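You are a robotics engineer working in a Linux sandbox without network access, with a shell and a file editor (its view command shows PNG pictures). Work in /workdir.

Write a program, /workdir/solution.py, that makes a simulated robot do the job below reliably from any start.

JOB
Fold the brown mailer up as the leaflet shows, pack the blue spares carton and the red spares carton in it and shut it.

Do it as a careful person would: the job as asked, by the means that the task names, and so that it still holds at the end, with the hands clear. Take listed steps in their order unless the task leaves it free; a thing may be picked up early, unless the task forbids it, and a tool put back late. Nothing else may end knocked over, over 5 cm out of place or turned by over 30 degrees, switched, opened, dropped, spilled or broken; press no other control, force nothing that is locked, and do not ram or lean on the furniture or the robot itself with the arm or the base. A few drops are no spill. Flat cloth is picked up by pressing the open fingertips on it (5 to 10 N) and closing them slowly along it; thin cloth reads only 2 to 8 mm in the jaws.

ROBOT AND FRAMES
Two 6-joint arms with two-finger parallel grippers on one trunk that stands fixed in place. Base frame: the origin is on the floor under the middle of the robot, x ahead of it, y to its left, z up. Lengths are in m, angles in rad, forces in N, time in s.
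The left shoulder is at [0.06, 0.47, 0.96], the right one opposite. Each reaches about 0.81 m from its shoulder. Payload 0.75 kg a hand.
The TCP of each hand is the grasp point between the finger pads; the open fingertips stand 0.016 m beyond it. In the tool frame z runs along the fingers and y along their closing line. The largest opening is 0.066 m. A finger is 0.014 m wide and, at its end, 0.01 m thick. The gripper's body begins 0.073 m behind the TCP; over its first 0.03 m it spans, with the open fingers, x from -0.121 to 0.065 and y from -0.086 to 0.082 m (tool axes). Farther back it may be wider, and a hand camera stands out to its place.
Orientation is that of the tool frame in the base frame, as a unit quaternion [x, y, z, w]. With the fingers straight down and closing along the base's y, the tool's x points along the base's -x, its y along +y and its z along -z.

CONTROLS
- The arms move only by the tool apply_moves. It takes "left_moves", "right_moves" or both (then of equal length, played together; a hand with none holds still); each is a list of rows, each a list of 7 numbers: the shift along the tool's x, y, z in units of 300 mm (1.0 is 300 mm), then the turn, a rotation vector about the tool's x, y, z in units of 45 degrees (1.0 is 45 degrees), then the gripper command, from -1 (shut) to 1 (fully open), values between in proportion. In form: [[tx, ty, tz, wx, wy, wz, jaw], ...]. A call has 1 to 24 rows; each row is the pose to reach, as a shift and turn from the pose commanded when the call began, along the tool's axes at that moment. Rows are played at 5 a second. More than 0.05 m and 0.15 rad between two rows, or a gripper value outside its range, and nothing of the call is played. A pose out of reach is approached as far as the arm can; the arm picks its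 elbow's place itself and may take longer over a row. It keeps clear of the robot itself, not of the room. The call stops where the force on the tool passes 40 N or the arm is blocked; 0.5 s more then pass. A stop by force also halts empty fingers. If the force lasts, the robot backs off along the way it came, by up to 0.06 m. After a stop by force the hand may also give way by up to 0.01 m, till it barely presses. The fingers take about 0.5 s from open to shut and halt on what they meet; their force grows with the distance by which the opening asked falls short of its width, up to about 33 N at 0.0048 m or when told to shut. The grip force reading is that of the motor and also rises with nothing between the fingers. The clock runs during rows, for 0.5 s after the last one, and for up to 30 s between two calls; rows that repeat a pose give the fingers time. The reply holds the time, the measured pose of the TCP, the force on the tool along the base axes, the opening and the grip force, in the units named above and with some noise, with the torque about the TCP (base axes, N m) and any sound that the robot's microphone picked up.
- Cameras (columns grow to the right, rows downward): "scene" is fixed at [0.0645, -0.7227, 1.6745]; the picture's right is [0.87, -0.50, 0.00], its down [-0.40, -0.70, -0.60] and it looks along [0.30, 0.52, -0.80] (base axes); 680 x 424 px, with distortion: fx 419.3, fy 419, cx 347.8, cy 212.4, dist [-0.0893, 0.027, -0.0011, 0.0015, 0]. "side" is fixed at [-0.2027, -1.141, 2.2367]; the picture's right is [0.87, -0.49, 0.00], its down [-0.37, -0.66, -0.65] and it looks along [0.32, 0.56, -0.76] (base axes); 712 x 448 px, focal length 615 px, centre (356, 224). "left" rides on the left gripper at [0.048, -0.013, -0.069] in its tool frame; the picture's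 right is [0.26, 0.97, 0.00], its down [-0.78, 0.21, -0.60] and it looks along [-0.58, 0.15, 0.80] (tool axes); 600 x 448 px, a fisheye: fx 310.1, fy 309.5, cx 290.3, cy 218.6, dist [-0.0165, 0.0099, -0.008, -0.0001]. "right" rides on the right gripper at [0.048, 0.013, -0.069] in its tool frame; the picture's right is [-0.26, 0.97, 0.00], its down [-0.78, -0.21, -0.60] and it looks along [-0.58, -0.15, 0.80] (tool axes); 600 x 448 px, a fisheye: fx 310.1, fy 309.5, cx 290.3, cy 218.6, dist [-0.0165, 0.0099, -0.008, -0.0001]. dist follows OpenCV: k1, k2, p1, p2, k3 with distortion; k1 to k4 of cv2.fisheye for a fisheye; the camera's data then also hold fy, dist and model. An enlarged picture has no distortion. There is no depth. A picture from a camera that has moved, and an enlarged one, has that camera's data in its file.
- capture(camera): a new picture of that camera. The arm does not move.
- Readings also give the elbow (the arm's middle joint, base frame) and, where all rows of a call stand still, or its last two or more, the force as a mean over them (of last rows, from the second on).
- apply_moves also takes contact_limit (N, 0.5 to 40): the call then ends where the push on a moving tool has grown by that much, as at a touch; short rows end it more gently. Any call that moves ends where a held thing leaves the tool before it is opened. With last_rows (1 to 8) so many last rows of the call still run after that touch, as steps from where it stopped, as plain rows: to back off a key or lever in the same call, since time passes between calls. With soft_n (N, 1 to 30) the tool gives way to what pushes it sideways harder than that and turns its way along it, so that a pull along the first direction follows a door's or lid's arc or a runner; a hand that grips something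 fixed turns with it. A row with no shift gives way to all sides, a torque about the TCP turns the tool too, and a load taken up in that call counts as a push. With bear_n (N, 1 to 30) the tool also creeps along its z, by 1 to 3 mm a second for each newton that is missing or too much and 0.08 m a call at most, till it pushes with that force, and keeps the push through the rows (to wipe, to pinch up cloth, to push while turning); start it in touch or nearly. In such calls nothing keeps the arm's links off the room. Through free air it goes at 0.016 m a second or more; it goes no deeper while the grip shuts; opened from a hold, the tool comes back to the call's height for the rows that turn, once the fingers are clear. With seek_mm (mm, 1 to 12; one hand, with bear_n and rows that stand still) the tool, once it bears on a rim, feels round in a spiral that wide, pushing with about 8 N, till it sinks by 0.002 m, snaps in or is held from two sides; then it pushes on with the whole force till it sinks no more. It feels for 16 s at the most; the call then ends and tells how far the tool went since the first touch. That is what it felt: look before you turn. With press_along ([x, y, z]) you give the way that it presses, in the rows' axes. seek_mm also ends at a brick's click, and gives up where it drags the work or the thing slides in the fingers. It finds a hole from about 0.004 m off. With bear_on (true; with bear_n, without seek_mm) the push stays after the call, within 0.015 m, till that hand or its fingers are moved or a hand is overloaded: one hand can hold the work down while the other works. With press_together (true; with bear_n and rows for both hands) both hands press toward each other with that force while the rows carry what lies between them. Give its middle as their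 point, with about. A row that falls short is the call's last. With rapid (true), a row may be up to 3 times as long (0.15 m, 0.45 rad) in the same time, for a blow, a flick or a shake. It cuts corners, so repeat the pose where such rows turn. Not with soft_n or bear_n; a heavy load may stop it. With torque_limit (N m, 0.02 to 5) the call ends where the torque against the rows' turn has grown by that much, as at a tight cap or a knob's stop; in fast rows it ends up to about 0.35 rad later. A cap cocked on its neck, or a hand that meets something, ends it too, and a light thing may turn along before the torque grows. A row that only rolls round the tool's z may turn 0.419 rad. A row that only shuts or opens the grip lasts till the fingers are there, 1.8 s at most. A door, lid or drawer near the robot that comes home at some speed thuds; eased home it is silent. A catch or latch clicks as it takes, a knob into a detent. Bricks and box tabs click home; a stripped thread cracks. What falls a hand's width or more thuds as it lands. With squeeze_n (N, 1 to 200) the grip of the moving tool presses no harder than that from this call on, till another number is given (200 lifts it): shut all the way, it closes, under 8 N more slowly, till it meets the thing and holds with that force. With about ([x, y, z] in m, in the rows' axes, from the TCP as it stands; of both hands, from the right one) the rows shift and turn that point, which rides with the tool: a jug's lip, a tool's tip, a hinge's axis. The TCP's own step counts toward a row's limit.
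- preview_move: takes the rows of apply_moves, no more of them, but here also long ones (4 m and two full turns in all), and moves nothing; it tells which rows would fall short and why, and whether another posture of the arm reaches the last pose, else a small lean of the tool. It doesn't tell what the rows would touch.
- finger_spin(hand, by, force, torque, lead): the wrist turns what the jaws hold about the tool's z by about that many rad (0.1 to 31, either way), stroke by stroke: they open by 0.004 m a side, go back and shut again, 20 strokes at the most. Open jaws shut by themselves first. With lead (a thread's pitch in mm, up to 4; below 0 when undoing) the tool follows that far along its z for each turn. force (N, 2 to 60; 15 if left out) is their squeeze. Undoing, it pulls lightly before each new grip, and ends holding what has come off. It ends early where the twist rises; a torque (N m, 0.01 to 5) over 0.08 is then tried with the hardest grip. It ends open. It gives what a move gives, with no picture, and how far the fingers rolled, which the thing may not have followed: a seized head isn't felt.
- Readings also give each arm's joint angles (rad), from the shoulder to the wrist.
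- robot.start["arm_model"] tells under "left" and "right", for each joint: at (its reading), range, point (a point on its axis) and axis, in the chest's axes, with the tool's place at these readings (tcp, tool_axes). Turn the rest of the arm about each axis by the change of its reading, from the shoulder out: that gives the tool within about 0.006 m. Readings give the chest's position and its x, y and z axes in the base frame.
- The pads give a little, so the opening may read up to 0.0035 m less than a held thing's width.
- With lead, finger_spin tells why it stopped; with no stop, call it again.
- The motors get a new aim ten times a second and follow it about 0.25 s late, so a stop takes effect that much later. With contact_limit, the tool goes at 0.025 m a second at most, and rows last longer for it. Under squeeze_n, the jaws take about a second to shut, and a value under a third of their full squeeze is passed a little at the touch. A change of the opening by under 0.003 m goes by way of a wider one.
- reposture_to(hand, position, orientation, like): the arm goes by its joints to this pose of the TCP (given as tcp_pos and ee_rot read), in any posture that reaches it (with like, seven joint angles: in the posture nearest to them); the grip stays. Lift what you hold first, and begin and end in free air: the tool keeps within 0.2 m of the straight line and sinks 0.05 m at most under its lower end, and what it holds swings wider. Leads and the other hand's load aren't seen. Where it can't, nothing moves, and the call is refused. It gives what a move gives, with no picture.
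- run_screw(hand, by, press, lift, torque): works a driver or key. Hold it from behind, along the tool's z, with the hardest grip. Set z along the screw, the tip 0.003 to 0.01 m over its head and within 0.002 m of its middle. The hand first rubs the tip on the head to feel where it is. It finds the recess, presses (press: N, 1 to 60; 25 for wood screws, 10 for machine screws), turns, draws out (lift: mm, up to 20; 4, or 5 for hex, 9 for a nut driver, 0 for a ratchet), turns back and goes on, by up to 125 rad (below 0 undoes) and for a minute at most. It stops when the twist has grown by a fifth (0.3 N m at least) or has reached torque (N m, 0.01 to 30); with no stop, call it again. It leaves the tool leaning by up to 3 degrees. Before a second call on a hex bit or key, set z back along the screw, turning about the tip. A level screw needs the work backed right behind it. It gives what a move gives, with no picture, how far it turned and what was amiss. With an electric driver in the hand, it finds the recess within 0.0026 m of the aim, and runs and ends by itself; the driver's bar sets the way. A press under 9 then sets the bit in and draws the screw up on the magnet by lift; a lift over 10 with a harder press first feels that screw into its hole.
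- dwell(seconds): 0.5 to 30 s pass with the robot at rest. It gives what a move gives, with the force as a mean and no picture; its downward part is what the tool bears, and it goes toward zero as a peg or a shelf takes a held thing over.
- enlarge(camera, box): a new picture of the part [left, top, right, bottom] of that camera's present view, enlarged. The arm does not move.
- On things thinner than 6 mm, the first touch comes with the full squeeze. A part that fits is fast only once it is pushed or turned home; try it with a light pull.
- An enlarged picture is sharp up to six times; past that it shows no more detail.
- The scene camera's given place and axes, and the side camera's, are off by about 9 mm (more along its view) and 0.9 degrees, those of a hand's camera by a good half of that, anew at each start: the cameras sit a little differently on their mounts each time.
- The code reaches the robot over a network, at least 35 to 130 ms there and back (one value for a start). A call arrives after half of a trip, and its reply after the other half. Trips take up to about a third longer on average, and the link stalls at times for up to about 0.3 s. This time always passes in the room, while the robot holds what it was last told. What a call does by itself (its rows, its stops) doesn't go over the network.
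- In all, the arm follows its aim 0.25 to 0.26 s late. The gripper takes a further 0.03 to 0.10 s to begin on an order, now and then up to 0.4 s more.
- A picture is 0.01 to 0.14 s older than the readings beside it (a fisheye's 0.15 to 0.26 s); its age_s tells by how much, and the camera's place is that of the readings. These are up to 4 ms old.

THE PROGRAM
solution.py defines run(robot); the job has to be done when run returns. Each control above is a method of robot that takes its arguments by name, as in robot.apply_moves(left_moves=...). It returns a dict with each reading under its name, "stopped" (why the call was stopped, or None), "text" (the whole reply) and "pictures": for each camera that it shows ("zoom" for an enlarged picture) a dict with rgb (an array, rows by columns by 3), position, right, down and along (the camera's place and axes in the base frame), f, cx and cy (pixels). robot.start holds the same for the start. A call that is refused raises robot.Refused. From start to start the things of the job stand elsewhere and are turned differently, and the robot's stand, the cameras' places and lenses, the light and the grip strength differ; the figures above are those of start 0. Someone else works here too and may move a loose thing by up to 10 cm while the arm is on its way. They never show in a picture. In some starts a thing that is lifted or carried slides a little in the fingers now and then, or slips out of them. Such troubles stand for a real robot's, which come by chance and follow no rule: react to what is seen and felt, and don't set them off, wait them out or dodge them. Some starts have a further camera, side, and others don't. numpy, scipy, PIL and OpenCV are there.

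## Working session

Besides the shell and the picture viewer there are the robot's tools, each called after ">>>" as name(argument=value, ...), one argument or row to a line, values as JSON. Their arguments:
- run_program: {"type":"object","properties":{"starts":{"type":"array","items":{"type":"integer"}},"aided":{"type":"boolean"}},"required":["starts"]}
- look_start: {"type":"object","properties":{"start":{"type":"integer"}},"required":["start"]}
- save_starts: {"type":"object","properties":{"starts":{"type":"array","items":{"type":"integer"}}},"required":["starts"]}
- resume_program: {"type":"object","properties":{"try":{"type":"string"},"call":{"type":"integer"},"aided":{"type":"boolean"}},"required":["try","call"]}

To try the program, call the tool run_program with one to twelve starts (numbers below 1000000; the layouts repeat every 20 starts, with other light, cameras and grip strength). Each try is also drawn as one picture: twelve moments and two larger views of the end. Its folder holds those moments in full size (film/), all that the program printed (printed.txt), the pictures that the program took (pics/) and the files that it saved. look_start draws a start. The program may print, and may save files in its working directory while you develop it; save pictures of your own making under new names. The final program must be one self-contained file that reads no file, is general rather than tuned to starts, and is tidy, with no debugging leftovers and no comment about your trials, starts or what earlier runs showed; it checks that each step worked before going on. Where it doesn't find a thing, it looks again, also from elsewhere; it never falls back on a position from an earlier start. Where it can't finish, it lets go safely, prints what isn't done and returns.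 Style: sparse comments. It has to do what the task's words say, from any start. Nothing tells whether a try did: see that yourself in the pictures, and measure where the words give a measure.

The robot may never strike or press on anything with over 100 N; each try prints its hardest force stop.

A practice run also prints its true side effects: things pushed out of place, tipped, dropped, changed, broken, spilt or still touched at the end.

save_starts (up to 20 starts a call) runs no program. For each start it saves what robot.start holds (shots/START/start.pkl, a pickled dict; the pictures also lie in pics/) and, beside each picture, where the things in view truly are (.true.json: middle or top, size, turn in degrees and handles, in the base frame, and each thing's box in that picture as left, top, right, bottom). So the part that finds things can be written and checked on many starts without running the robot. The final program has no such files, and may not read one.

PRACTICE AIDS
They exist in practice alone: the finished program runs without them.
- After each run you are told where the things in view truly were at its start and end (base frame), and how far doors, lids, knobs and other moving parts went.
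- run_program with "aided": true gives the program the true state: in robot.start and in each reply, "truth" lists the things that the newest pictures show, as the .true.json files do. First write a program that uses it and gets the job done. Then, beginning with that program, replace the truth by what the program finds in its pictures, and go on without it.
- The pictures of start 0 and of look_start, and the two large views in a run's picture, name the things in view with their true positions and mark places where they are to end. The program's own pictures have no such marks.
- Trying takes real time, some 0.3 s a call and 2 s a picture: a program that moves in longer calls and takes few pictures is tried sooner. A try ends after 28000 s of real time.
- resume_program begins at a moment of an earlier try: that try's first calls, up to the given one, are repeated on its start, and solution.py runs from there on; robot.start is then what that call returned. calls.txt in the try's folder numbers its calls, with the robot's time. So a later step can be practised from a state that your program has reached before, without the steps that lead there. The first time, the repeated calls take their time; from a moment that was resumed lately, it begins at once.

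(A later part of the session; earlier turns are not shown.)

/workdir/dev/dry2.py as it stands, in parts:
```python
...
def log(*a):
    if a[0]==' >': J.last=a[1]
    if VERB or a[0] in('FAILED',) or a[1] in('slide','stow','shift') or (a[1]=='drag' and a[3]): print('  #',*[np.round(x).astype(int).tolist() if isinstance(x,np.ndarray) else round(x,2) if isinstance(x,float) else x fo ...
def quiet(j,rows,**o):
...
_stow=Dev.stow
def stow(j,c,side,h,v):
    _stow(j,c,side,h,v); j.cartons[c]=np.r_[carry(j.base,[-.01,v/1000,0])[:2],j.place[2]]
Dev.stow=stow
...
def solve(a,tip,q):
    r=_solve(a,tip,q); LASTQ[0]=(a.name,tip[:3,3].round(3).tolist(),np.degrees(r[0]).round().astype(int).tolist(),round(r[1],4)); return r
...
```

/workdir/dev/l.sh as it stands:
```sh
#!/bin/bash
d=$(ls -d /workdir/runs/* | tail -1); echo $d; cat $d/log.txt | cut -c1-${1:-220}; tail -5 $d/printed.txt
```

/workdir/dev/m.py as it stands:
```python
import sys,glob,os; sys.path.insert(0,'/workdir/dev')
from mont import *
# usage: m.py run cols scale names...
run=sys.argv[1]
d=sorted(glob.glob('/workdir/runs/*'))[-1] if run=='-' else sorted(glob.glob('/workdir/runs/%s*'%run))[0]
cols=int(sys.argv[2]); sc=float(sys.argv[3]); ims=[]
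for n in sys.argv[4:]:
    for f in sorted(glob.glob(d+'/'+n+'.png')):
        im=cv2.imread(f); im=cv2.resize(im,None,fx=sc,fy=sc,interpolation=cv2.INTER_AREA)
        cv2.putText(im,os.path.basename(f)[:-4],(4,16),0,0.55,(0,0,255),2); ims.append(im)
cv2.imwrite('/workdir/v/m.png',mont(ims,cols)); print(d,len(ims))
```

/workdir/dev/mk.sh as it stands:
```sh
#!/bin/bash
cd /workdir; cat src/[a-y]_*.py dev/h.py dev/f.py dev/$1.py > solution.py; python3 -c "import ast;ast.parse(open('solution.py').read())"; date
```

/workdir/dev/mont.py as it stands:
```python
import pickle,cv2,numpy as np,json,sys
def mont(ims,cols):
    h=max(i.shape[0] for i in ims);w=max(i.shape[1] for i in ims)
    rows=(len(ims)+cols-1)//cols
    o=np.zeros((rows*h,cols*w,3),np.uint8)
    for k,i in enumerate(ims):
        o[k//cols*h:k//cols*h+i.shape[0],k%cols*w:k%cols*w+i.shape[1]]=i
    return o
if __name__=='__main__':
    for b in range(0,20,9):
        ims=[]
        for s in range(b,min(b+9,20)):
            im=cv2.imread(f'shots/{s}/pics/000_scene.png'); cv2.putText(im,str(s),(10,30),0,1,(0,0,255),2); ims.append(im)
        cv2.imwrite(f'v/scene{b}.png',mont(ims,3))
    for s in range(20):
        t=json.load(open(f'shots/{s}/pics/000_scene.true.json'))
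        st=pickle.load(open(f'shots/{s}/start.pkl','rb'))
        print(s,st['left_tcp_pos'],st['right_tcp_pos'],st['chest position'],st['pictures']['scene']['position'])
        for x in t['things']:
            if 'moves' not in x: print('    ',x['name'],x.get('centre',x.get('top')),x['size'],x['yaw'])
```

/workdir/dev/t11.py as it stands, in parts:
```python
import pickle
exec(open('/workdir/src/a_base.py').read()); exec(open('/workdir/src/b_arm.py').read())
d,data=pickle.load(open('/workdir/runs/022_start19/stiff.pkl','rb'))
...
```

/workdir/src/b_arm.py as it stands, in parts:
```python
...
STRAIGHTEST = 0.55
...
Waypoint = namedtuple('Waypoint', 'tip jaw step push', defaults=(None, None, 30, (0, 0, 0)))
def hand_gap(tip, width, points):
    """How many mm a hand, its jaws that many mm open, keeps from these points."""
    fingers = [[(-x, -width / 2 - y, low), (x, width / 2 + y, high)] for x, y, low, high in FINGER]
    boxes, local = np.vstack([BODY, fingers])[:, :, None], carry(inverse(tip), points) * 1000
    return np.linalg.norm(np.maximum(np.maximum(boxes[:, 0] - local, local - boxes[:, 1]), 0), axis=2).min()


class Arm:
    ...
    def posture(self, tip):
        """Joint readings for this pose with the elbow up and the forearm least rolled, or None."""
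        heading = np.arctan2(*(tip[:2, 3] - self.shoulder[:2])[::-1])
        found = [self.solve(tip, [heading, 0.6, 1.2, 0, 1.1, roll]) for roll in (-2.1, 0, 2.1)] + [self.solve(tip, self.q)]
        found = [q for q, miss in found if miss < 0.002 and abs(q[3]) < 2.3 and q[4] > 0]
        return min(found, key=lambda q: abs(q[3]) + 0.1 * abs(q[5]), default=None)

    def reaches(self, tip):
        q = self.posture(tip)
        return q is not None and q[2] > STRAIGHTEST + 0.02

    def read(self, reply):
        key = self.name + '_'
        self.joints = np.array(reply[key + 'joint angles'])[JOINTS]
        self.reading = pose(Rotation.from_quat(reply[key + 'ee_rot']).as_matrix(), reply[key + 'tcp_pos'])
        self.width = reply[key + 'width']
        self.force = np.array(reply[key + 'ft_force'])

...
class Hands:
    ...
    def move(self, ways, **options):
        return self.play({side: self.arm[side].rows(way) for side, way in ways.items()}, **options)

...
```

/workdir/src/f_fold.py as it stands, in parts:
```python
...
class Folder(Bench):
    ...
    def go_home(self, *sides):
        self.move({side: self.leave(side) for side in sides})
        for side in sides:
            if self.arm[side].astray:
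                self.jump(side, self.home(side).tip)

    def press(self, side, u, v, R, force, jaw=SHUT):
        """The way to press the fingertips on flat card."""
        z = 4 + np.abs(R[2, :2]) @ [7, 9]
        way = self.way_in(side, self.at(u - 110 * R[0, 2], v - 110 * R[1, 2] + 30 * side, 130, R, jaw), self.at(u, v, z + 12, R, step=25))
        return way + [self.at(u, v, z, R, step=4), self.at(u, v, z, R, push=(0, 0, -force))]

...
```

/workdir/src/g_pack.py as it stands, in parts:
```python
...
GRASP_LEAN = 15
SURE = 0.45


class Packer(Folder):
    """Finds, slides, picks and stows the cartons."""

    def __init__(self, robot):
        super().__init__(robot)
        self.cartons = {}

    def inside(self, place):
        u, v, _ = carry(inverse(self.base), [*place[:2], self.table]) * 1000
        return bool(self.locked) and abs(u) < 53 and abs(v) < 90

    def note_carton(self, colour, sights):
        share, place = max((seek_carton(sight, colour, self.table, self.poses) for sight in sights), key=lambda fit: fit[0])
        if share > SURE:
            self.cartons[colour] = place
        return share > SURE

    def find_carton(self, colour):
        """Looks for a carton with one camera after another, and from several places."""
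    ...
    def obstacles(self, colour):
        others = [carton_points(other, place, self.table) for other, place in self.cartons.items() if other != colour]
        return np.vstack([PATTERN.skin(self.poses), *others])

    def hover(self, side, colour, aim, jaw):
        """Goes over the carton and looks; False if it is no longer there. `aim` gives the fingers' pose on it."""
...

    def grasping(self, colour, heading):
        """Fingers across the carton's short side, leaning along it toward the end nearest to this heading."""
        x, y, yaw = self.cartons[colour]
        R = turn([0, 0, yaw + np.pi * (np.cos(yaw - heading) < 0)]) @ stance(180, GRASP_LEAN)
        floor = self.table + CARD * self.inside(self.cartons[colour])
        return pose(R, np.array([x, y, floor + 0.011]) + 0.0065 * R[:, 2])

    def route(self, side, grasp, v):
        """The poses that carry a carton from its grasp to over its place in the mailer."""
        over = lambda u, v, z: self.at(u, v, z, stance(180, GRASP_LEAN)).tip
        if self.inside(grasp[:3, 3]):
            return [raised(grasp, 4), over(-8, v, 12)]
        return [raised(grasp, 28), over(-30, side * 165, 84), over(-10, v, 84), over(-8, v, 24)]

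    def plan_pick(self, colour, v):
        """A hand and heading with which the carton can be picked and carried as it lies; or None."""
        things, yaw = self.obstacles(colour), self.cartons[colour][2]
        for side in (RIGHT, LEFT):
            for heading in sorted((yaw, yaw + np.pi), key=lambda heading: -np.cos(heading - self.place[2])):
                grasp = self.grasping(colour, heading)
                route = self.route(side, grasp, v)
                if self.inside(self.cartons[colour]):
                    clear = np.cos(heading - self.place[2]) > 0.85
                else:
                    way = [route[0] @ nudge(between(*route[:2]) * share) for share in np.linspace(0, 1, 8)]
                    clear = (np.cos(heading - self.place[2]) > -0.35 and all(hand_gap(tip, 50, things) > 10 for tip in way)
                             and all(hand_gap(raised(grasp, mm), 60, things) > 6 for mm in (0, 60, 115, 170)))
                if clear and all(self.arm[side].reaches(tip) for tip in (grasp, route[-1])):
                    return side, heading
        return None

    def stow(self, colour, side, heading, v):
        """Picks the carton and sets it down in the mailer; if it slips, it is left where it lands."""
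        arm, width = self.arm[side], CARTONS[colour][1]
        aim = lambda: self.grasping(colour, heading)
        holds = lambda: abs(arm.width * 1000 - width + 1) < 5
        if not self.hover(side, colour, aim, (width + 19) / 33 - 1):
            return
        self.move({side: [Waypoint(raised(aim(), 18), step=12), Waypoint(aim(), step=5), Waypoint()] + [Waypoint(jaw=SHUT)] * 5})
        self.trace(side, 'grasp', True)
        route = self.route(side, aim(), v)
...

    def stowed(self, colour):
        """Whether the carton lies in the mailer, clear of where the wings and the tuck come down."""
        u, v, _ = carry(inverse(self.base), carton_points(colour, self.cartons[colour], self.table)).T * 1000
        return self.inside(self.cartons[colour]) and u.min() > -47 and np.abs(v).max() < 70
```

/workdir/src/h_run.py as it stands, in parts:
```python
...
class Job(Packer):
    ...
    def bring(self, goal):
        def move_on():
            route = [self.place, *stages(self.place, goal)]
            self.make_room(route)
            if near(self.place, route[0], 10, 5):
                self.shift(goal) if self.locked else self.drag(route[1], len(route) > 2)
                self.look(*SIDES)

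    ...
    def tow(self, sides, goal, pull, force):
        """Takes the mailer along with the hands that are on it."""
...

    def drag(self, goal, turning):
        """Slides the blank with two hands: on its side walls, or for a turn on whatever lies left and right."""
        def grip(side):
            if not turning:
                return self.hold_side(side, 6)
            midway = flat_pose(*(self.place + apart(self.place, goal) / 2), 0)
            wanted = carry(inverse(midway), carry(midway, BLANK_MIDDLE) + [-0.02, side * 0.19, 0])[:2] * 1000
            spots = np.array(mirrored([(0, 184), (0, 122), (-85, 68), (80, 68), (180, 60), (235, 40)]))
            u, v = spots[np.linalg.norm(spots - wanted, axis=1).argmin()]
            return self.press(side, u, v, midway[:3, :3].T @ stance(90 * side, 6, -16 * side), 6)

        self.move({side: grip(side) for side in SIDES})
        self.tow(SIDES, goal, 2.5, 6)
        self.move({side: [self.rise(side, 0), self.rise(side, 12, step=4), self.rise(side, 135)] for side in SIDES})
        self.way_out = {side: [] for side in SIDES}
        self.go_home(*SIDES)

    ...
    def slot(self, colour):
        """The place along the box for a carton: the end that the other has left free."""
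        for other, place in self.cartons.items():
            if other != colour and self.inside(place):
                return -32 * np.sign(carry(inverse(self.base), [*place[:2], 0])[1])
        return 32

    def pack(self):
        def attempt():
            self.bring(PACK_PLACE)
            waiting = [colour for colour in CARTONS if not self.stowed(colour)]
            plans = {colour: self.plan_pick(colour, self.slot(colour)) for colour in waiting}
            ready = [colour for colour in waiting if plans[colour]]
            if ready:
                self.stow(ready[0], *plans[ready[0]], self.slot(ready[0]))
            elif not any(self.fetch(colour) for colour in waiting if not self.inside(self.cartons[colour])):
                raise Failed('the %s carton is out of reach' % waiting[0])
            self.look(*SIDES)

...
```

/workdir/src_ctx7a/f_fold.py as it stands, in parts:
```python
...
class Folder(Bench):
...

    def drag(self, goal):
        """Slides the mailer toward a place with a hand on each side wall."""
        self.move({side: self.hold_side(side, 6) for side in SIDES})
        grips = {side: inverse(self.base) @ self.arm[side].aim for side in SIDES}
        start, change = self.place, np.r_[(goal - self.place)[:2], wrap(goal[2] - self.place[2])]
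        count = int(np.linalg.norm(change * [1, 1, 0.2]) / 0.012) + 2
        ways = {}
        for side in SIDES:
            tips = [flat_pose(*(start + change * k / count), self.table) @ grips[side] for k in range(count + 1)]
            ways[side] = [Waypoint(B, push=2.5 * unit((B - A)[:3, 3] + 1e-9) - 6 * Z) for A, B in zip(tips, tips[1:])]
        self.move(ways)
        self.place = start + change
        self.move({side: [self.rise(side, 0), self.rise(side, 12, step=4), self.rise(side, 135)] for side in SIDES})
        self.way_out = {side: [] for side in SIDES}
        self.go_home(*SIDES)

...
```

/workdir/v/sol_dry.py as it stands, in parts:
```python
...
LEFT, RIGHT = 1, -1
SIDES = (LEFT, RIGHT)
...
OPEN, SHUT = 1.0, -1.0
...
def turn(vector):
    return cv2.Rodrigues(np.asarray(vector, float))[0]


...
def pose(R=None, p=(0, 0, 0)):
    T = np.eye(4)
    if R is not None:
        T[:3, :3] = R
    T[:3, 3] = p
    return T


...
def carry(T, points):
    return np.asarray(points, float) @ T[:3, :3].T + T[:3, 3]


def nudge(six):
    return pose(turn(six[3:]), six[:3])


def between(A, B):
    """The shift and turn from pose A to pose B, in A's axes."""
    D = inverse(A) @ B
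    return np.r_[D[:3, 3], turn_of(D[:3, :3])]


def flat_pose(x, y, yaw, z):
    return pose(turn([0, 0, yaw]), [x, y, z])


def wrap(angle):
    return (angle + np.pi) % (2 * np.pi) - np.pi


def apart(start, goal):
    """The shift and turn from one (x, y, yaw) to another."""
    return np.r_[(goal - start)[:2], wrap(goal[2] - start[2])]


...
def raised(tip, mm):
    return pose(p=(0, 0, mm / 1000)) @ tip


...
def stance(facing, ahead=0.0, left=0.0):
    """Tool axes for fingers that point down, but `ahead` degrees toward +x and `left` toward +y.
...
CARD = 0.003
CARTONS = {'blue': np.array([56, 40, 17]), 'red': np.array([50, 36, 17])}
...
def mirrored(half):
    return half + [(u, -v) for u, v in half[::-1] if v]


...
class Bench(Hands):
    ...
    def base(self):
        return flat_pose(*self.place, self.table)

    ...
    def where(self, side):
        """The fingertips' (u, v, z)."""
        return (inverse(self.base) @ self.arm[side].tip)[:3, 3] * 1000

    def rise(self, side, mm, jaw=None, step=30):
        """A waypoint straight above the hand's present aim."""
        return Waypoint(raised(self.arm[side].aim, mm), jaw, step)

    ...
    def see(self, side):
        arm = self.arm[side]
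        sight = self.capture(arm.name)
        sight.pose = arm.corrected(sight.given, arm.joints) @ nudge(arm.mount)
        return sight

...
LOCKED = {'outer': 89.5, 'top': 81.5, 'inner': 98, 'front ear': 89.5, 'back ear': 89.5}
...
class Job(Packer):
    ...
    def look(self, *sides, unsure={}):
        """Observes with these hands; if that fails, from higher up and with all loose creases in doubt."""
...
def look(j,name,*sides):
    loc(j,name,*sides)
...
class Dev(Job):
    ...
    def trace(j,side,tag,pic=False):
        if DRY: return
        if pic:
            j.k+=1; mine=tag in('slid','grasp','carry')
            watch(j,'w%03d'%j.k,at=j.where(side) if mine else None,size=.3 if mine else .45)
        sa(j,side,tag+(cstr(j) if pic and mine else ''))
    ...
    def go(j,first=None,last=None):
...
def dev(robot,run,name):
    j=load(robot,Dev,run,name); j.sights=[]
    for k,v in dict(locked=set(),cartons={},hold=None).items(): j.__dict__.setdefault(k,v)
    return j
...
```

```bash
cd /workdir; python3 - <<'E'
s=open('src/h_run.py').read()
old=s[s.index('    def drag(self, goal, turning):'):s.index("        self.move({side: grip(side) for side in SIDES})\n        self.tow(SIDES")]
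new='''    def drag(self, goal):
        """Slides the blank with two hands: on its side walls, or for a turn on whatever lies left and right."""
        frames = [flat_pose(*(self.place + apart(self.place, goal) * share), 0) for share in (0, 0.5, 1)]
        spots = mirrored([(0, 184)] + ([] if self.angles else [(0, 122), (-85, 68), (80, 68), (180, 60), (235, 40)]))
        paths = np.array([carry(frame, np.pad(spots, ((0, 0), (0, 1))) / 1000)[:, :2] for frame in frames])

        def grip(side):
            away = paths - self.arm[side].shoulder[:2]
            far = np.linalg.norm(away, axis=2).max(0)
            k = np.argmax(side * paths[1, :, 1] - 4 * np.maximum(far - 0.66, 0) - 4 * np.maximum(0.24 - paths[..., 0].min(0), 0))
            R = turn([0, 0, np.arctan2(*away[1, k, ::-1])]) @ stance(85 * side, np.interp(far[k], [0.5, 0.7], [10, 36]))
            return self.press(side, *spots[k], frames[1][:3, :3].T @ R, 6)

'''
s=s.replace(old,new).replace("self.drag(route[1], len(route) > 2)","self.drag(route[1])")
s=s.replace("plans = {colour: self.plan_pick(colour, self.slot(colour)) for colour in waiting}\n            ready = [colour for colour in waiting if plans[colour]]","plans = {colour: self.plan_pick(colour, self.slot(colour)) for colour in waiting}\n            ready = [colour for colour in waiting if plans[colour] is not None]")
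s=s.replace("self.stow(ready[0], *plans[ready[0]], self.slot(ready[0]))","self.stow(ready[0], plans[ready[0]], self.slot(ready[0]))")
open('src/h_run.py','w').write(s)
s=open('src/f_fold.py').read()
s=s.replace("v - 110 * R[1, 2] + 30 * side, 130","v - 110 * R[1, 2] + 30 * side * np.cos(self.place[2]), 130")
open('src/f_fold.py','w').write(s)
s=open('src/b_arm.py').read()
old=s[s.index("    def reaches(self, tip):"):s.index("    def read(self, reply):")]
new='''    def reaches(self, *tips):
        """Whether the hand can go through these poses in one posture."""
        q = self.posture(tips[0])
        for tip in tips:
            if q is None:
                return False
            q, miss = self.solve(tip, q)
            if miss > 0.0012 or q[2] < STRAIGHTEST + 0.02:
                return False
        return True

'''
s=s.replace(old,new)
open('src/b_arm.py','w').write(s)
s=open('src/g_pack.py').read()
old=s[s.index("    def grasping(self, colour, heading):"):s.index("    def stowed(self, colour):")]
new='''    def grasping(self, colour, heading):
        """Fingers across the carton's short side, leaning along it toward this heading."""
        place = self.cartons[colour]
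        return holding(place[:2], self.table + CARD * self.inside(place) + 0.005, heading)

    def route(self, grasp, v):
        """The poses that carry a carton from its grasp to over its place in the mailer, turning it the way the wrist can."""
        over = lambda u, v, z, less=0: holding(carry(self.base, [u / 1000, v / 1000, 0])[:2], self.table + z / 1000, self.place[2] - less)
        if self.inside(grasp[:3, 3]):
            return [raised(grasp, 4), over(-8, v, 12)]
        q, entry = self.arm[RIGHT].posture(grasp), over(-30, -165, 84, 0.35)
        start, goal = (np.arctan2(tip[1, 2], tip[0, 2]) for tip in (grasp, entry))
        change = wrap(goal - start)
        if q is not None and abs(q[5] - change) > np.pi:
            change -= 2 * np.pi * np.sign(change)
        spot, count = SWING_SPOT, int(abs(change) / 0.5) + 1
        bearing = lambda spot: np.arctan2(*(spot[:2] - self.arm[RIGHT].shoulder[:2])[::-1])
        start += bearing(spot) - bearing(grasp[:3, 3])
        change -= bearing(spot) - bearing(grasp[:3, 3])
        swing = [holding(spot, self.table + 0.035, start + change * k / count) for k in range(count + 1)]
        return [raised(grasp, 30), *swing, entry, over(-10, v, 84), over(-8, v, 24)]

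    def plan_pick(self, colour, v):
        """A heading with which the right hand can pick the carton as it lies, and carry it; or None."""
        things, place = self.obstacles(colour), self.cartons[colour]
        headings = place[2] + np.radians([0, 180, 8, -8, 188, 172])
        for heading in sorted(headings, key=lambda h: 20 * abs(np.sin(h - place[2])) - np.cos(h - self.place[2])):
            grasp = self.grasping(colour, heading)
            route = self.route(grasp, v)
            if self.inside(place):
                clear = np.cos(heading - self.place[2]) > 0.85
            else:
                way = [A @ nudge(between(A, B) * share) for A, B in zip(route, route[1:-2]) for share in (0.3, 0.6, 1)]
                clear = (all(hand_gap(tip, 45, things) > 8 for tip in way)
                         and all(hand_gap(raised(grasp, mm), 60, things) > 6 for mm in (0, 60, 115, 170)))
            if clear and self.arm[RIGHT].reaches(raised(grasp, 60), grasp, *route):
                return heading
        return None

    def stow(self, colour, heading, v):
        """Picks the carton and sets it down in the mailer; if it slips, it is left where it lands."""
        arm, width = self.arm[RIGHT], CARTONS[colour][1]
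        aim = lambda: self.grasping(colour, heading)
        holds = lambda: abs(arm.width * 1000 - width + 1) < 5
        if not self.hover(RIGHT, colour, aim, (width + 21) / 33 - 1):
            return
        self.move({RIGHT: [Waypoint(raised(aim(), 18), step=12), Waypoint(aim(), step=5), Waypoint()] + [Waypoint(jaw=SHUT)] * 5})
        self.trace(RIGHT, 'grasp', True)
        route = self.route(aim(), v)
        for way in ([Waypoint(route[0], step=8)], [Waypoint(tip, step=16) for tip in route[1:]],
                    [Waypoint(raised(route[-1], 9 - 1000 * (route[-1][2, 3] - self.table)), step=4), Waypoint(push=-Z)]):
            if not (holds() and self.move({RIGHT: way}, carrying=True)):
                break
            self.trace(RIGHT, 'carry', True)
        self.move({RIGHT: [Waypoint(jaw=(width + 12) / 33 - 1)] * 4})
        self.move({RIGHT: [self.rise(RIGHT, 15, step=5), self.rise(RIGHT, max(95 - self.where(RIGHT)[2], 15), step=15)] + [Waypoint(jaw=OPEN)] * 3})
        sights = [self.see(RIGHT)]
        seen = {other: self.note_carton(other, sights) for other in CARTONS if other == colour or self.inside(self.cartons[other])}
        self.way_out[RIGHT] = [Waypoint(pose(p=self.base[:3, :3] @ [-0.01, 0, 0.05]) @ arm.aim)]
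        self.go_home(RIGHT)
        if not seen[colour]:
            self.find_carton(colour)

'''
s=s.replace(old,new)
s=s.replace('''SURE = 0.45

''','''SURE = 0.45
SWING_SPOT = np.array([0.41, -0.15])


def holding(spot, z, heading):
    """The pose of fingertips that hold a carton with its middle over this spot."""
    R = turn([0, 0, heading]) @ stance(180, GRASP_LEAN)
    return pose(R, [*(spot + 0.0065 * R[:2, 2]), z])

''')
open('src/g_pack.py','w').write(s)
s=open('dev/dry2.py').read()
s=s.replace("def stow(j,c,side,h,v):\n    _stow(j,c,side,h,v)","def stow(j,c,h,v):\n    _stow(j,c,h,v)").replace(" or (a[1]=='drag' and a[3])"," or (a[1]=='drag' and abs(wrap(J.place[2]))>.75)")
open('dev/dry2.py','w').write(s)
E
dev/mk.sh all; (python3 dev/dry2.py 0,1,2,3,4,5,6,7,8,9 > v/dryA.txt 2>&1 &) ; python3 dev/dry2.py 10,11,12,13,14,15,16,17,18,19 > v/dryB.txt 2>&1; sleep 20; cat v/dryA.txt v/dryB.txt | grep -v shift
```

```text
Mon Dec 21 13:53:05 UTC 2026
start 0 [0.39 0.15 0.35] [ 0.54 -0.16  1.55] [ 0.56 -0.    2.76]
  #  > slide blue -1 0 [520, -163]
  #  > stow blue 4.69 32
  #  > slide red -1 -50 [540, -40]
  #  > slide red -1 -90 [490, -110]
  #  > stow red 5.9 -32.0
start 1 [0.38 0.2  0.09] [ 0.55 -0.17 -1.97] [ 0.55 -0.03  1.87]
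  #  > slide blue -1 0 [520, -174]
  #  > stow blue -1.97 32
  #  > slide red -1 -90 [490, -110]
  #  > stow red 1.87 -32.0
start 2 [0.35 0.13 0.61] [ 0.42 -0.15  0.52] [ 0.58 -0.14  1.69]
  #  > slide blue -1 0 [490, -150]
  #  > stow blue 0.52 32
  #  > slide red -1 0 [510, -140]
  #  > stow red 4.83 -32.0
start 3 [0.45 0.16 0.33] [ 0.41 -0.14 -0.61] [ 0.63 -0.08  2.69]
  #  > slide blue -1 0 [500, -142]
  #  > stow blue -0.61 32
  #  > slide red -1 0 [490, -110]
  #  > stow red 5.83 -32.0
start 4 [ 0.32  0.09 -0.02] [ 0.46 -0.13  1.71] [ 0.53 -0.17 -1.03]
  #  > slide blue -1 0 [540, -89]
  #  > stow blue 1.71 32
  #  > stow red -1.03 -32.0
start 5 [ 0.34  0.09 -0.03] [ 0.58 -0.12 -2.86] [ 0.49 -0.1   0.61]
  #  > slide red -1 0 [570, -60]
  #  > slide blue -1 0 [480, -125]
  #  > stow blue 0.28 32
  #  > slide red -1 0 [490, -110]
  #  > stow red 0.61 -32.0
start 6 [0.43 0.15 2.53] [ 0.38 -0.14  1.19] [ 0.56 -0.12 -2.36]
  #  > drag [425, 87, 1581]
  #  > drag [394, 103, 631]
  #  > slide blue -1 0 [570, -37]
  #  > stow red 0.79 32
  #  > slide blue -1 0 [490, -110]
  #  > stow blue 1.19 -32.0
start 7 [0.31 0.06 0.1 ] [ 0.46 -0.13  0.72] [ 0.56 -0.12 -0.09]
  #  > slide blue -1 0 [550, -37]
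  #  > stow red -0.09 32
  #  > slide blue -1 -50 [490, -110]
  #  > stow blue 0.86 -32.0
start 8 [ 0.35  0.13 -0.49] [0.65 0.11 2.83] [ 0.64 -0.07  1.36]
  #  > slide blue 1 90 [580, -10]
  #  > slide blue -1 -50 [490, -110]
  #  > stow blue 5.97 32
  #  > slide red -1 0 [490, -110]
  #  > stow red 1.36 -32.0
start 9 [ 0.37  0.09 -0.31] [ 0.49 -0.15  1.69] [ 0.57 -0.14  0.33]
  #  > stow blue 4.83 32
  #  > stow red 0.33 -32.0
start 10 [ 0.32 -0.   -0.24] [ 0.67 -0.16  0.1 ] [ 0.49 -0.2   2.58]
  #  > stow red 5.72 32
  #  > slide blue -1 0 [530, -161]
  #  > stow blue 0.1 -32.0
start 11 [ 0.38  0.07 -0.31] [ 0.42 -0.16 -1.59] [ 0.67 -0.19  1.01]
  #  > slide blue -1 0 [480, -163]
  #  > stow blue -1.59 32
  #  > slide red -1 0 [540, -187]
  #  > slide red -1 0 [520, -187]
  #  > stow red 4.15 -32.0
start 12 [ 0.4   0.21 -0.07] [ 0.52 -0.1  -1.76] [0.57 0.   2.34]
  #  > stow blue 1.38 32
  #  > slide red -1 50 [550, -40]
  #  > slide red -1 -50 [490, -110]
  #  > stow red 2.34 -32.0
start 13 [0.32 0.03 0.21] [ 0.61 -0.04  0.35] [ 0.58 -0.14 -2.34]
  #  > stow red 0.8 32
  #  > slide blue -1 0 [490, -110]
  #  > stow blue 0.35 -32.0
start 14 [0.39 0.08 2.57] [ 0.56 -0.02  2.04] [ 0.55 -0.15  0.21]
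  #  > slide blue -1 0 [620, -70]
  #  > drag [427, 87, 1616]
  #  > drag [395, 102, 666]
  #  > stow red 0.21 32
  #  > slide blue -1 0 [490, -110]
  #  > stow blue 2.04 -32.0
start 15 [ 0.35  0.13 -0.51] [ 0.46 -0.1  -1.19] [ 0.61 -0.09 -2.76]
  #  > slide blue -1 0 [530, -110]
  #  > stow blue 1.95 32
  #  > slide red -1 0 [490, -110]
  #  > stow red 0.38 -32.0
start 16 [0.32 0.06 0.14] [ 0.68 -0.16 -0.52] [ 0.62 -0.05  3.05]
  #  > slide blue -1 0 [530, -157]
  #  > stow blue -0.52 32
  #  > slide red -1 0 [490, -110]
  #  > stow red 6.2 -32.0
start 17 [0.37 0.01 2.39] [ 0.59 -0.1  -1.31] [ 0.67 -0.18  0.59]
  #  > drag [420, 87, 1441]
  #  > drag [391, 107, 491]
  #  > slide blue -1 0 [490, -110]
  #  > stow blue 1.83 32
  #  > slide red -1 0 [540, -180]
  #  > stow red 0.59 -32.0
start 18 [0.39 0.13 0.37] [ 0.57 -0.09  1.2 ] [ 0.68 -0.17  0.87]
  #  > stow blue 1.2 32
  #  > slide red -1 0 [530, -167]
  #  > stow red 0.87 -32.0
start 19 [0.35 0.02 0.44] [ 0.62 -0.11  2.74] [ 0.52 -0.14 -0.66]
  #  > stow red -0.66 32
  #  > slide blue -1 0 [490, -110]
  #  > stow blue 5.88 -32.0
```

```bash
cd /workdir; cat > dev/y1.py <<'E'
def run(robot):
    j=dev(robot,'057','box'); j.hold=None
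    for s in SIDES:
        j.angles|={(n,s):a for n,a in LOCKED.items()}; j.locked|={(n,s) for n in LOCKED}
    j.go_home(*SIDES); j.look(*SIDES); j.go('pack')
E
dev/mk.sh y1; tail -8 runs/057_start19/log.txt | cut -c1-200; grep CHECK runs/057_start19/log.txt
```

```text
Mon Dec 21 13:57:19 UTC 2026
    holder r [22.9, -60.0, 103.2] e [1.1, -4.0, -3.4] w 5.1 g 26.7 B=91 F=91 Lid=34 T=84 lTp=81 lW=100 rBE=90 rFE=90 rI=97 rO=90 rTp=82 rW=172  | box err 2 1 -0.3 tilt 0
CHECKPOINT tuck call 308 t 651.2
   w67 free l [2.0, -0.4, 122.1] e [2.1, -0.4, 3.5] w 39.7 g 1.2 B=91 F=91 Lid=42 T=66 lFE=90 lI=98 lTp=81 lW=100 rFE=90 rI=97 rTp=82 rW=103  | box err 20 1 -3.3 tilt 0
   w68 arc l [-19.8, 0.7, 92.4] e [-0.4, 0.7, -1.1] w 39.2 g 0.1 B=91 F=91 Lid=64 T=54 lFE=90 lI=98 lTp=81 lW=100 rFE=90 rI=97 rTp=82 rW=103  | box err 24 1 -3.3 tilt 2
   w69 arc l [-25.0, 1.4, 74.2] e [0.5, 1.4, -1.3] w 39.2 g 0.0 F=91 Lid=74 T=53 lFE=90 lI=98 lTp=81 lW=100 rFE=90 rI=97 rO=90 rTp=82 rW=103  | box err 24 1 -3.3 tilt 0
   w70 open l [-40.4, 1.2, 78.4] e [1.7, 1.2, -1.0] w 66.0 g 0.1 F=91 Lid=77 T=43 lFE=90 lI=98 lTp=81 lW=100 rFE=90 rI=97 rO=90 rTp=82 rW=103  | box err 23 1 -3.3 tilt 2
   w71 down l [-44.2, 0.7, 62.6] e [1.1, 0.7, 3.7] w 65.5 g 0.2 F=91 Lid=87 T=28 lFE=90 lI=98 lTp=81 lW=100 rFE=90 rI=97 rO=90 rTp=82 rW=103  | box err 18 1 -2.3 tilt 0
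## o72 325 BAD moved [0.0, 0.0, 0.0] B=91 F=92 Lid=93 T=88(33) lBE=90 lFE=90 lI=98 lO=90 lTp=82 lW=101 rBE=90 rFE=90 rI=98 rO=90 rTp=82 rW=100(103)
CHECKPOINT over call 254 t 537.0
CHECKPOINT box call 266 t 555.5
CHECKPOINT wing call 285 t 599.1
CHECKPOINT clamp call 299 t 636.0
CHECKPOINT tilt call 302 t 638.6
CHECKPOINT tuck call 308 t 651.2
```

>>> resume_program(
  try="057_start19",
  call=266,
  aided=true,
)

```text
start 19: the program crashed; ended at 558 s after 4 calls; force stops 0; side effects: none; picture: runs/060_start19/film.png
truly, at the start (base frame, m): brown mailer middle [0.351, 0.015, 0.741], turned -65.0 degrees; blue spares carton middle [0.625, -0.107, 0.748], turned 157.0 degrees; brown mailer inside top [0.354, 0.017, 0.743], turned -65.0 degrees; red spares carton middle [0.524, -0.144, 0.748], turned -38.0 degrees; brown mailer right inner wall middle [0.429, -0.154, 0.741], turned to -0.0 degrees (shut 90.0, open 0.0); brown mailer right wall top middle [0.416, -0.126, 0.741], turned to -0.0 degrees (shut 90.0, open 0.0); brown mailer right outer wall middle [0.402, -0.096, 0.741], turned to -0.0 degrees (shut 90.0, open 0.0); brown mailer right front ear middle [0.326, -0.12, 0.741], turned to -0.0 degrees (shut 90.0, open 0.0); fifth rib middle [0.459, -0.373, 0.762], turned 0.0 degrees; third rib middle [0.491, -0.369, 0.762], turned 0.0 degrees; brown mailer left outer wall middle [0.3, 0.126, 0.741], turned to -0.0 degrees (shut 90.0, open 0.0); brown mailer right back ear middle [0.47, -0.054, 0.741], turned to 0.0 degrees (shut 90.0, open 0.0); brown mailer left wall top middle [0.286, 0.156, 0.741], turned to -0.0 degrees (shut 90.0, open 0.0); brown mailer left back ear middle [0.376, 0.15, 0.741], turned to 0.0 degrees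 (shut 90.0, open 0.0); brown mailer left inner wall middle [0.273, 0.184, 0.741], turned to -0.0 degrees (shut 90.0, open 0.0); seventh rib middle [0.523, -0.377, 0.762], turned 0.0 degrees
truly, at the end (base frame, m): brown mailer middle [0.377, 0.072, 0.741], turned -86.0 degrees; blue spares carton middle [0.625, -0.107, 0.748], turned 157.0 degrees; brown mailer inside top [0.381, 0.073, 0.743], turned -86.0 degrees; red spares carton middle [0.524, -0.144, 0.748], turned -38.0 degrees; brown mailer right lid wing middle [0.438, -0.027, 0.85], turned to 0.9 degrees (shut 90.0, open 0.0); brown mailer left lid wing middle [0.423, 0.179, 0.85], turned to 1.1 degrees (shut 90.0, open 0.0); brown mailer left wall top middle [0.371, 0.162, 0.8], turned to 82.0 degrees (shut 90.0, open 0.0); brown mailer right wall top middle [0.383, -0.018, 0.8], turned to 81.4 degrees (shut 90.0, open 0.0); brown mailer left outer wall middle [0.37, 0.166, 0.771], turned to 89.5 degrees (shut 90.0, open 0.0); brown mailer right outer wall middle [0.383, -0.021, 0.771], turned to 89.5 degrees (shut 90.0, open 0.0); brown mailer left front ear middle [0.34, 0.16, 0.77], turned to 89.4 degrees (shut 90.0, open 0.0); brown mailer left inner wall middle [0.371, 0.159, 0.772], turned to 97.2 degrees (shut 90.0, open 0.0); brown mailer right front ear middle [0.353, -0.02, 0.77], turned to 89.4 degrees (shut 90.0, open 0.0); brown mailer right inner wall middle [0.383, -0.014, 0.772], turned to 97.8 degrees (shut 90.0, open 0.0); brown mailer left back ear middle [0.401, 0.164, 0.771], turned to 89.4 degrees (shut 90.0, open 0.0); brown mailer right back ear middle [0.414, -0.015, 0.771], turned to 89.4 degrees (shut 90.0, open 0.0)
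truly, parts that move: brown mailer right inner wall turns from 90 (shut) to 0 (open) degrees: -0 at the start, -0 to 97.8 on the way, 97.8 at the end; brown mailer right wall top turns from 90 (shut) to 0 (open) degrees: -0 at the start, -0 to 81.4 on the way, 81.4 at the end; brown mailer right outer wall turns from 90 (shut) to 0 (open) degrees: -0 at the start, -0 to 89.5 on the way, 89.5 at the end; brown mailer right front ear turns from 90 (shut) to 0 (open) degrees: -0 at the start, -0 to 89.4 on the way, 89.4 at the end; brown mailer left outer wall turns from 90 (shut) to 0 (open) degrees: -0 at the start, -0 to 90.6 on the way, 89.5 at the end; brown mailer right back ear turns from 90 (shut) to 0 (open) degrees: 0 at the start, 0 to 89.4 on the way, 89.4 at the end; brown mailer left wall top turns from 90 (shut) to 0 (open) degrees: -0 at the start, -0.3 to 95.5 on the way, 82 at the end; brown mailer left back ear turns from 90 (shut) to 0 (open) degrees: 0 at the start, 0 to 94 on the way, 89.4 at the end
Traceback (most recent call last):
  File "solution.py", line 1925, in run
    j.go_home(*SIDES); j.look(*SIDES); j.go('pack')
                                       ~~~~^^^^^^^^
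  File "solution.py", line 1907, in go
    try: s()
         ~^^
  File "solution.py", line 1734, in pack
    self.until(lambda: all(self.stowed(colour) for colour in CARTONS), attempt, 'the cartons could not be packed', 14)
    ~~~~~~~~~~^^^^^^^^^^^^^^^^^^^^^^^^^^^^^^^^^^^^^^^^^^^^^^^^^^^^^^^^^^^^^^^^^^^^^^^^^^^^^^^^^^^^^^^^^^^^^^^^^^^^^^^^
  File "solution.py", line 1508, in until
    if done():
       ~~~~^^
  File "solution.py", line 1734, in <lambda>
    self.until(lambda: all(self.stowed(colour) for colour in CARTONS), attempt, 'the cartons could not be packed', 14)
                       ~~~^^^^^^^^^^^^^^^^^^^^^^^^^^^^^^^^^^^^^^^^^^^
  File "solution.py", line 1734, in <genexpr>
    self.until(lambda: all(self.stowed(colour) for colour in CARTONS), attempt, 'the cartons could not be packed', 14)
                           ~~~~~~~~~~~^^^^^^^^
  File "solution.py", line 1463, in stowed
    u, v, _ = carry(inverse(self.base), carton_points(colour, self.cartons[colour], self.table)).T * 1000
                                                              ~~~~~~~~~~~~^^^^^^^^
KeyError: 'blue'
```

```bash
cd /workdir; sed -i "s/j.look(\*SIDES); j.go('pack')/j.look(*SIDES); j.make_room([j.place,j.place]); j.go('pack')/" dev/y1.py; dev/mk.sh y1
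```

```text
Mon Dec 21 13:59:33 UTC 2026
```

>>> resume_program(
  try="057_start19",
  call=266,
  aided=true,
)

```text
start 19: the program ran to its end; ended at 696 s after 73 calls; force stops 0; side effects: none; picture: runs/061_start19/film.png
truly, at the start (base frame, m): brown mailer middle [0.351, 0.015, 0.741], turned -65.0 degrees; blue spares carton middle [0.625, -0.107, 0.748], turned 157.0 degrees; brown mailer inside top [0.354, 0.017, 0.743], turned -65.0 degrees; red spares carton middle [0.524, -0.144, 0.748], turned -38.0 degrees; brown mailer right inner wall middle [0.429, -0.154, 0.741], turned to -0.0 degrees (shut 90.0, open 0.0); brown mailer right wall top middle [0.416, -0.126, 0.741], turned to -0.0 degrees (shut 90.0, open 0.0); brown mailer right outer wall middle [0.402, -0.096, 0.741], turned to -0.0 degrees (shut 90.0, open 0.0); brown mailer right front ear middle [0.326, -0.12, 0.741], turned to -0.0 degrees (shut 90.0, open 0.0); fifth rib middle [0.459, -0.373, 0.762], turned 0.0 degrees; third rib middle [0.491, -0.369, 0.762], turned 0.0 degrees; brown mailer left outer wall middle [0.3, 0.126, 0.741], turned to -0.0 degrees (shut 90.0, open 0.0); brown mailer right back ear middle [0.47, -0.054, 0.741], turned to 0.0 degrees (shut 90.0, open 0.0); brown mailer left wall top middle [0.286, 0.156, 0.741], turned to -0.0 degrees (shut 90.0, open 0.0); brown mailer left back ear middle [0.376, 0.15, 0.741], turned to 0.0 degrees (shut 90.0, open 0.0); brown mailer left inner wall middle [0.273, 0.184, 0.741], turned to -0.0 degrees (shut 90.0, open 0.0); seventh rib middle [0.523, -0.377, 0.762], turned 0.0 degrees
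truly, at the end (base frame, m): brown mailer middle [0.563, 0.123, 0.793], turned -65.0 degrees; blue spares carton middle [0.625, -0.107, 0.748], turned 157.0 degrees; brown mailer inside top [0.562, 0.122, 0.797], turned -65.0 degrees; red spares carton middle [0.451, 0.112, 0.748], turned -151.0 degrees; brown mailer right lid wing middle [0.519, -0.012, 0.825], turned to -6.2 degrees (shut 90.0, open 0.0); brown mailer left lid wing middle [0.432, 0.175, 0.825], turned to -6.3 degrees (shut 90.0, open 0.0); brown mailer right back ear middle [0.575, 0.029, 0.826], turned to 89.6 degrees (shut 90.0, open 0.0); brown mailer right wall top middle [0.549, 0.016, 0.795], turned to 87.3 degrees (shut 90.0, open 0.0); brown mailer lid middle [0.477, 0.082, 0.823], turned to 46.3 degrees (shut 90.0, open 0.0); brown mailer left wall top middle [0.472, 0.18, 0.795], turned to 87.1 degrees (shut 90.0, open 0.0); brown mailer right outer wall middle [0.577, 0.026, 0.794], turned to 89.5 degrees (shut 90.0, open 0.0); brown mailer left outer wall middle [0.497, 0.195, 0.794], turned to 89.5 degrees (shut 90.0, open 0.0); brown mailer left inner wall middle [0.499, 0.188, 0.794], turned to 92.2 degrees (shut 90.0, open 0.0); brown mailer back wall middle [0.538, 0.111, 0.849], turned to 82.8 degrees (shut 90.0, open 0.0); brown mailer tuck flap middle [0.432, 0.061, 0.769], turned to 29.8 degrees (shut 90.0, open 0.0); folded orange t-shirt middle [0.385, 0.495, 0.771], turned -89.0 degrees
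truly, parts that move: brown mailer right inner wall turns from 90 (shut) to 0 (open) degrees: -0 at the start, -0 to 97.8 on the way, 92 at the end; brown mailer right wall top turns from 90 (shut) to 0 (open) degrees: -0 at the start, -0 to 87.3 on the way, 87.3 at the end; brown mailer right outer wall turns from 90 (shut) to 0 (open) degrees: -0 at the start, -0 to 89.5 on the way, 89.5 at the end; brown mailer right front ear turns from 90 (shut) to 0 (open) degrees: -0 at the start, -0 to 89.4 on the way, 89.4 at the end; brown mailer left outer wall turns from 90 (shut) to 0 (open) degrees: -0 at the start, -0 to 90.4 on the way, 89.5 at the end; brown mailer right back ear turns from 90 (shut) to 0 (open) degrees: 0 at the start, 0 to 89.6 on the way, 89.6 at the end; brown mailer left wall top turns from 90 (shut) to 0 (open) degrees: -0 at the start, -0 to 87.1 on the way, 87.1 at the end; brown mailer left back ear turns from 90 (shut) to 0 (open) degrees: 0 at the start, 0 to 90.1 on the way, 89.6 at the end
FAILED pack a pose is out of reach of the right arm
```

```bash
cd /workdir; dev/l.sh 240; python3 dev/m.py - 6 0.45 'w*'
```

```text
/workdir/runs/061_start19
## o055 270 OK 0.70 at [380, 70, 3] moved [0, 0, 0]  err -3 2 1 B=85 F=88 Lid=8 T=-3
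   c056 blue True [627.0, -110.0, 159.0] true (array([ 625., -107.,  748.]), 157.0, 0)
   c057 red True [526.0, -148.0, 321.0] true (array([ 524., -144.,  748.]), -38.0, 0)
== pack
   c058 blue True [627.0, -110.0, 159.0] true (array([ 625., -107.,  748.]), 157.0, 0)
   c059 red True [526.0, -148.0, 321.0] true (array([ 524., -144.,  748.]), -38.0, 0)
 > shift [350.0, 70.0, 785.4]
## o060 276 OK 0.72 at [346, 67, 44] moved [-4, -3, -1]  err -4 1 1 B=87 F=87 Lid=4
 > stow red 5.61 32
   c061 red True [527.0, -148.0, 322.0] true (array([ 524., -144.,  748.]), -38.0, 0)
   w062 grasp b[625 -107 748 157 t0] r[523 -145 749 -39 t0] r [-18.4, -283.4, 3.1] e [-0.2, -1.5, -1.9] w 34.4 g 32.9 Lid=5 lBE=89 lFE=89 lI=97 lO=90 lTp=82 rI=98 rO=90 rTp=82  | box err -4 1 1.2 tilt 0
   w063 carry b[625 -107 748 157 t0] r[523 -144 780 -39 t0] r [-18.1, -282.9, 33.9] e [0.0, -0.9, -1.1] w 34.4 g 32.6 Lid=5 lBE=89 lFE=89 lI=97 lO=90 lTp=82 rI=98 rO=90 rTp=82  | box err -4 1 1.2 tilt 0
   w064 carry b[625 -107 748 157 t0] r[310 83 769 44 t1] r [-8.0, 32.6, 23.3] e [-1.7, 0.6, -0.7] w 34.4 g 32.8 B=86 F=88 Lid=5 lBE=89 lFE=89 lI=97 lO=90 lTp=82 rI=98 rO=90 rTp=82  | box err -4 1 1.2 tilt 0
   w065 carry b[625 -107 748 157 t0] r[310 82 752 44 t0] r [-9.3, 31.6, 5.0] e [-2.9, -0.4, -4.0] w 34.4 g 32.2 B=86 F=88 Lid=5 lBE=89 lFE=89 lI=97 lO=90 lTp=82 rI=98 rO=90 rTp=82  | box err -4 1 1.2 tilt 0
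   c066 red False true (array([309.,  83., 751.]), 44.0, 0)
 > find_carton red
   c067 red False true (array([309.,  83., 751.]), 44.0, 0)
   c068 red False true (array([309.,  83., 751.]), 44.0, 0)
   c069 red True [311.0, 74.0, 37.0] true (array([309.,  83., 751.]), 44.0, 0)
## o070 300 OK 0.72 at [345, 69, 44] moved [-1, 2, 0]  err -4 1 1 B=88 F=88 Lid=3
 > stow red 0.64 32
   c071 red False true (array([309.,  83., 751.]), 44.0, 0)
 > find_carton red
   c072 red True [293.0, 105.0, 225.0] true (array([309.,  83., 751.]), 44.0, 0)
## o073 307 OK 0.73 at [345, 69, 44] moved [0, 0, 0]  err -4 1 1 B=87 F=88 Lid=4
 > stow red 7.08 32
   c074 red True [313.0, 80.0, 43.0] true (array([309.,  83., 751.]), 44.0, 0)
   c075 red True [328.0, 66.0, 42.0] true (array([325.,  69., 751.]), 44.0, 0)
 > find_carton red
   c076 red False true (array([339.,  55., 751.]), 44.0, 0)
   c077 red True [358.0, 72.0, 45.0] true (array([339.,  55., 751.]), 44.0, 0)
## o078 321 OK 0.71 at [375, 41, 44] moved [30, -28, 1]  err -3 1 1 B=88 F=87 Lid=3
   c079 blue True [627.0, -110.0, 158.0] true (array([ 625., -107.,  748.]), 157.0, 0)
   c080 red True [342.0, 49.0, 49.0] true (array([339.,  55., 751.]), 44.0, 0)
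 > shift [350.0, 70.0, 785.4]
## o081 326 OK 0.55 at [451, 81, 28] moved [76, 40, -16]  err -4 3 1 B=87 F=94 T=1(29)
   c082 blue True [628.0, -110.0, 158.0] true (array([ 625., -107.,  748.]), 157.0, 0)
   c083 red True [450.0, 134.0, 210.0] true (array([450., 128., 751.]), 28.0, 0)
 > shift [350.0, 70.0, 785.4]
## o084 331 BAD 0.21 at [451, 81, 28] moved [0, 0, 0]  err 112 42 -3 TILT88 B=87(82) F=94 Lid=2(46) lI=98(92) lTp=82(87) lW=0(-6) rI=98(92) rTp=82(87) rW=0(-6)
## o085 335 BAD 0.16 at [451, 81, 28] moved [0, 0, 0]  err 112 42 -3 TILT88 B=87(82) F=94 Lid=2(46) lI=98(92) lTp=82(87) lW=0(-6) rTp=82(87) rW=0(-6)
## o086 339 BAD 0.21 at [451, 81, 28] moved [0, 0, 0]  err 112 42 -3 TILT88 B=87(82) F=94 Lid=2(46) T=1(29) lI=98(92) lTp=82(87) lW=0(-6) rTp=82(87) rW=0(-6)
FAILED a pose is out of reach of the right arm t 695.7
FAILED pack a pose is out of reach of the right arm
/workdir/runs/061_start19 13
```

```bash
cd /workdir; python3 dev/m.py - 4 0.6 'w06[2-5]' c061 c066 c067 c068 c069 c071 c072 c074 c075 c076 c077; cat runs/061_start19/calls.txt | sed -n '275,325p' | cut -c1-100
```

```text
/workdir/runs/061_start19 15
275 573.3 s capture
276 573.4 s capture
277 578.4 s apply_moves
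278 578.4 s capture
279 579.9 s apply_moves
280 583.2 s apply_moves
281 583.3 s enlarge
282 584.8 s apply_moves
283 584.8 s enlarge
284 590.3 s apply_moves
285 594.1 s apply_moves
286 594.1 s enlarge
287 595.7 s apply_moves
288 595.8 s enlarge
289 597.2 s apply_moves
290 600.2 s apply_moves
291 600.2 s capture
292 605.6 s apply_moves
293 605.6 s capture
294 609.4 s apply_moves
295 609.5 s capture
296 609.9 s capture
297 614.4 s apply_moves
298 614.5 s enlarge
299 614.5 s capture
300 614.7 s capture
301 621.8 s apply_moves
302 621.9 s capture
303 627.7 s apply_moves
304 627.7 s capture
305 628.1 s enlarge
306 628.2 s capture
307 628.4 s capture
308 635.8 s apply_moves
309 635.9 s capture
310 637.6 s apply_moves
311 637.6 s capture
312 639.1 s apply_moves
313 644.7 s apply_moves
314 645.8 s apply_moves
315 645.9 s capture
316 649.7 s apply_moves
317 649.7 s capture
318 653.9 s apply_moves
319 653.9 s enlarge
320 654.0 s capture
321 654.1 s capture
322 660.4 s apply_moves
323 664.9 s apply_moves
324 664.9 s enlarge
325 665.0 s capture
```

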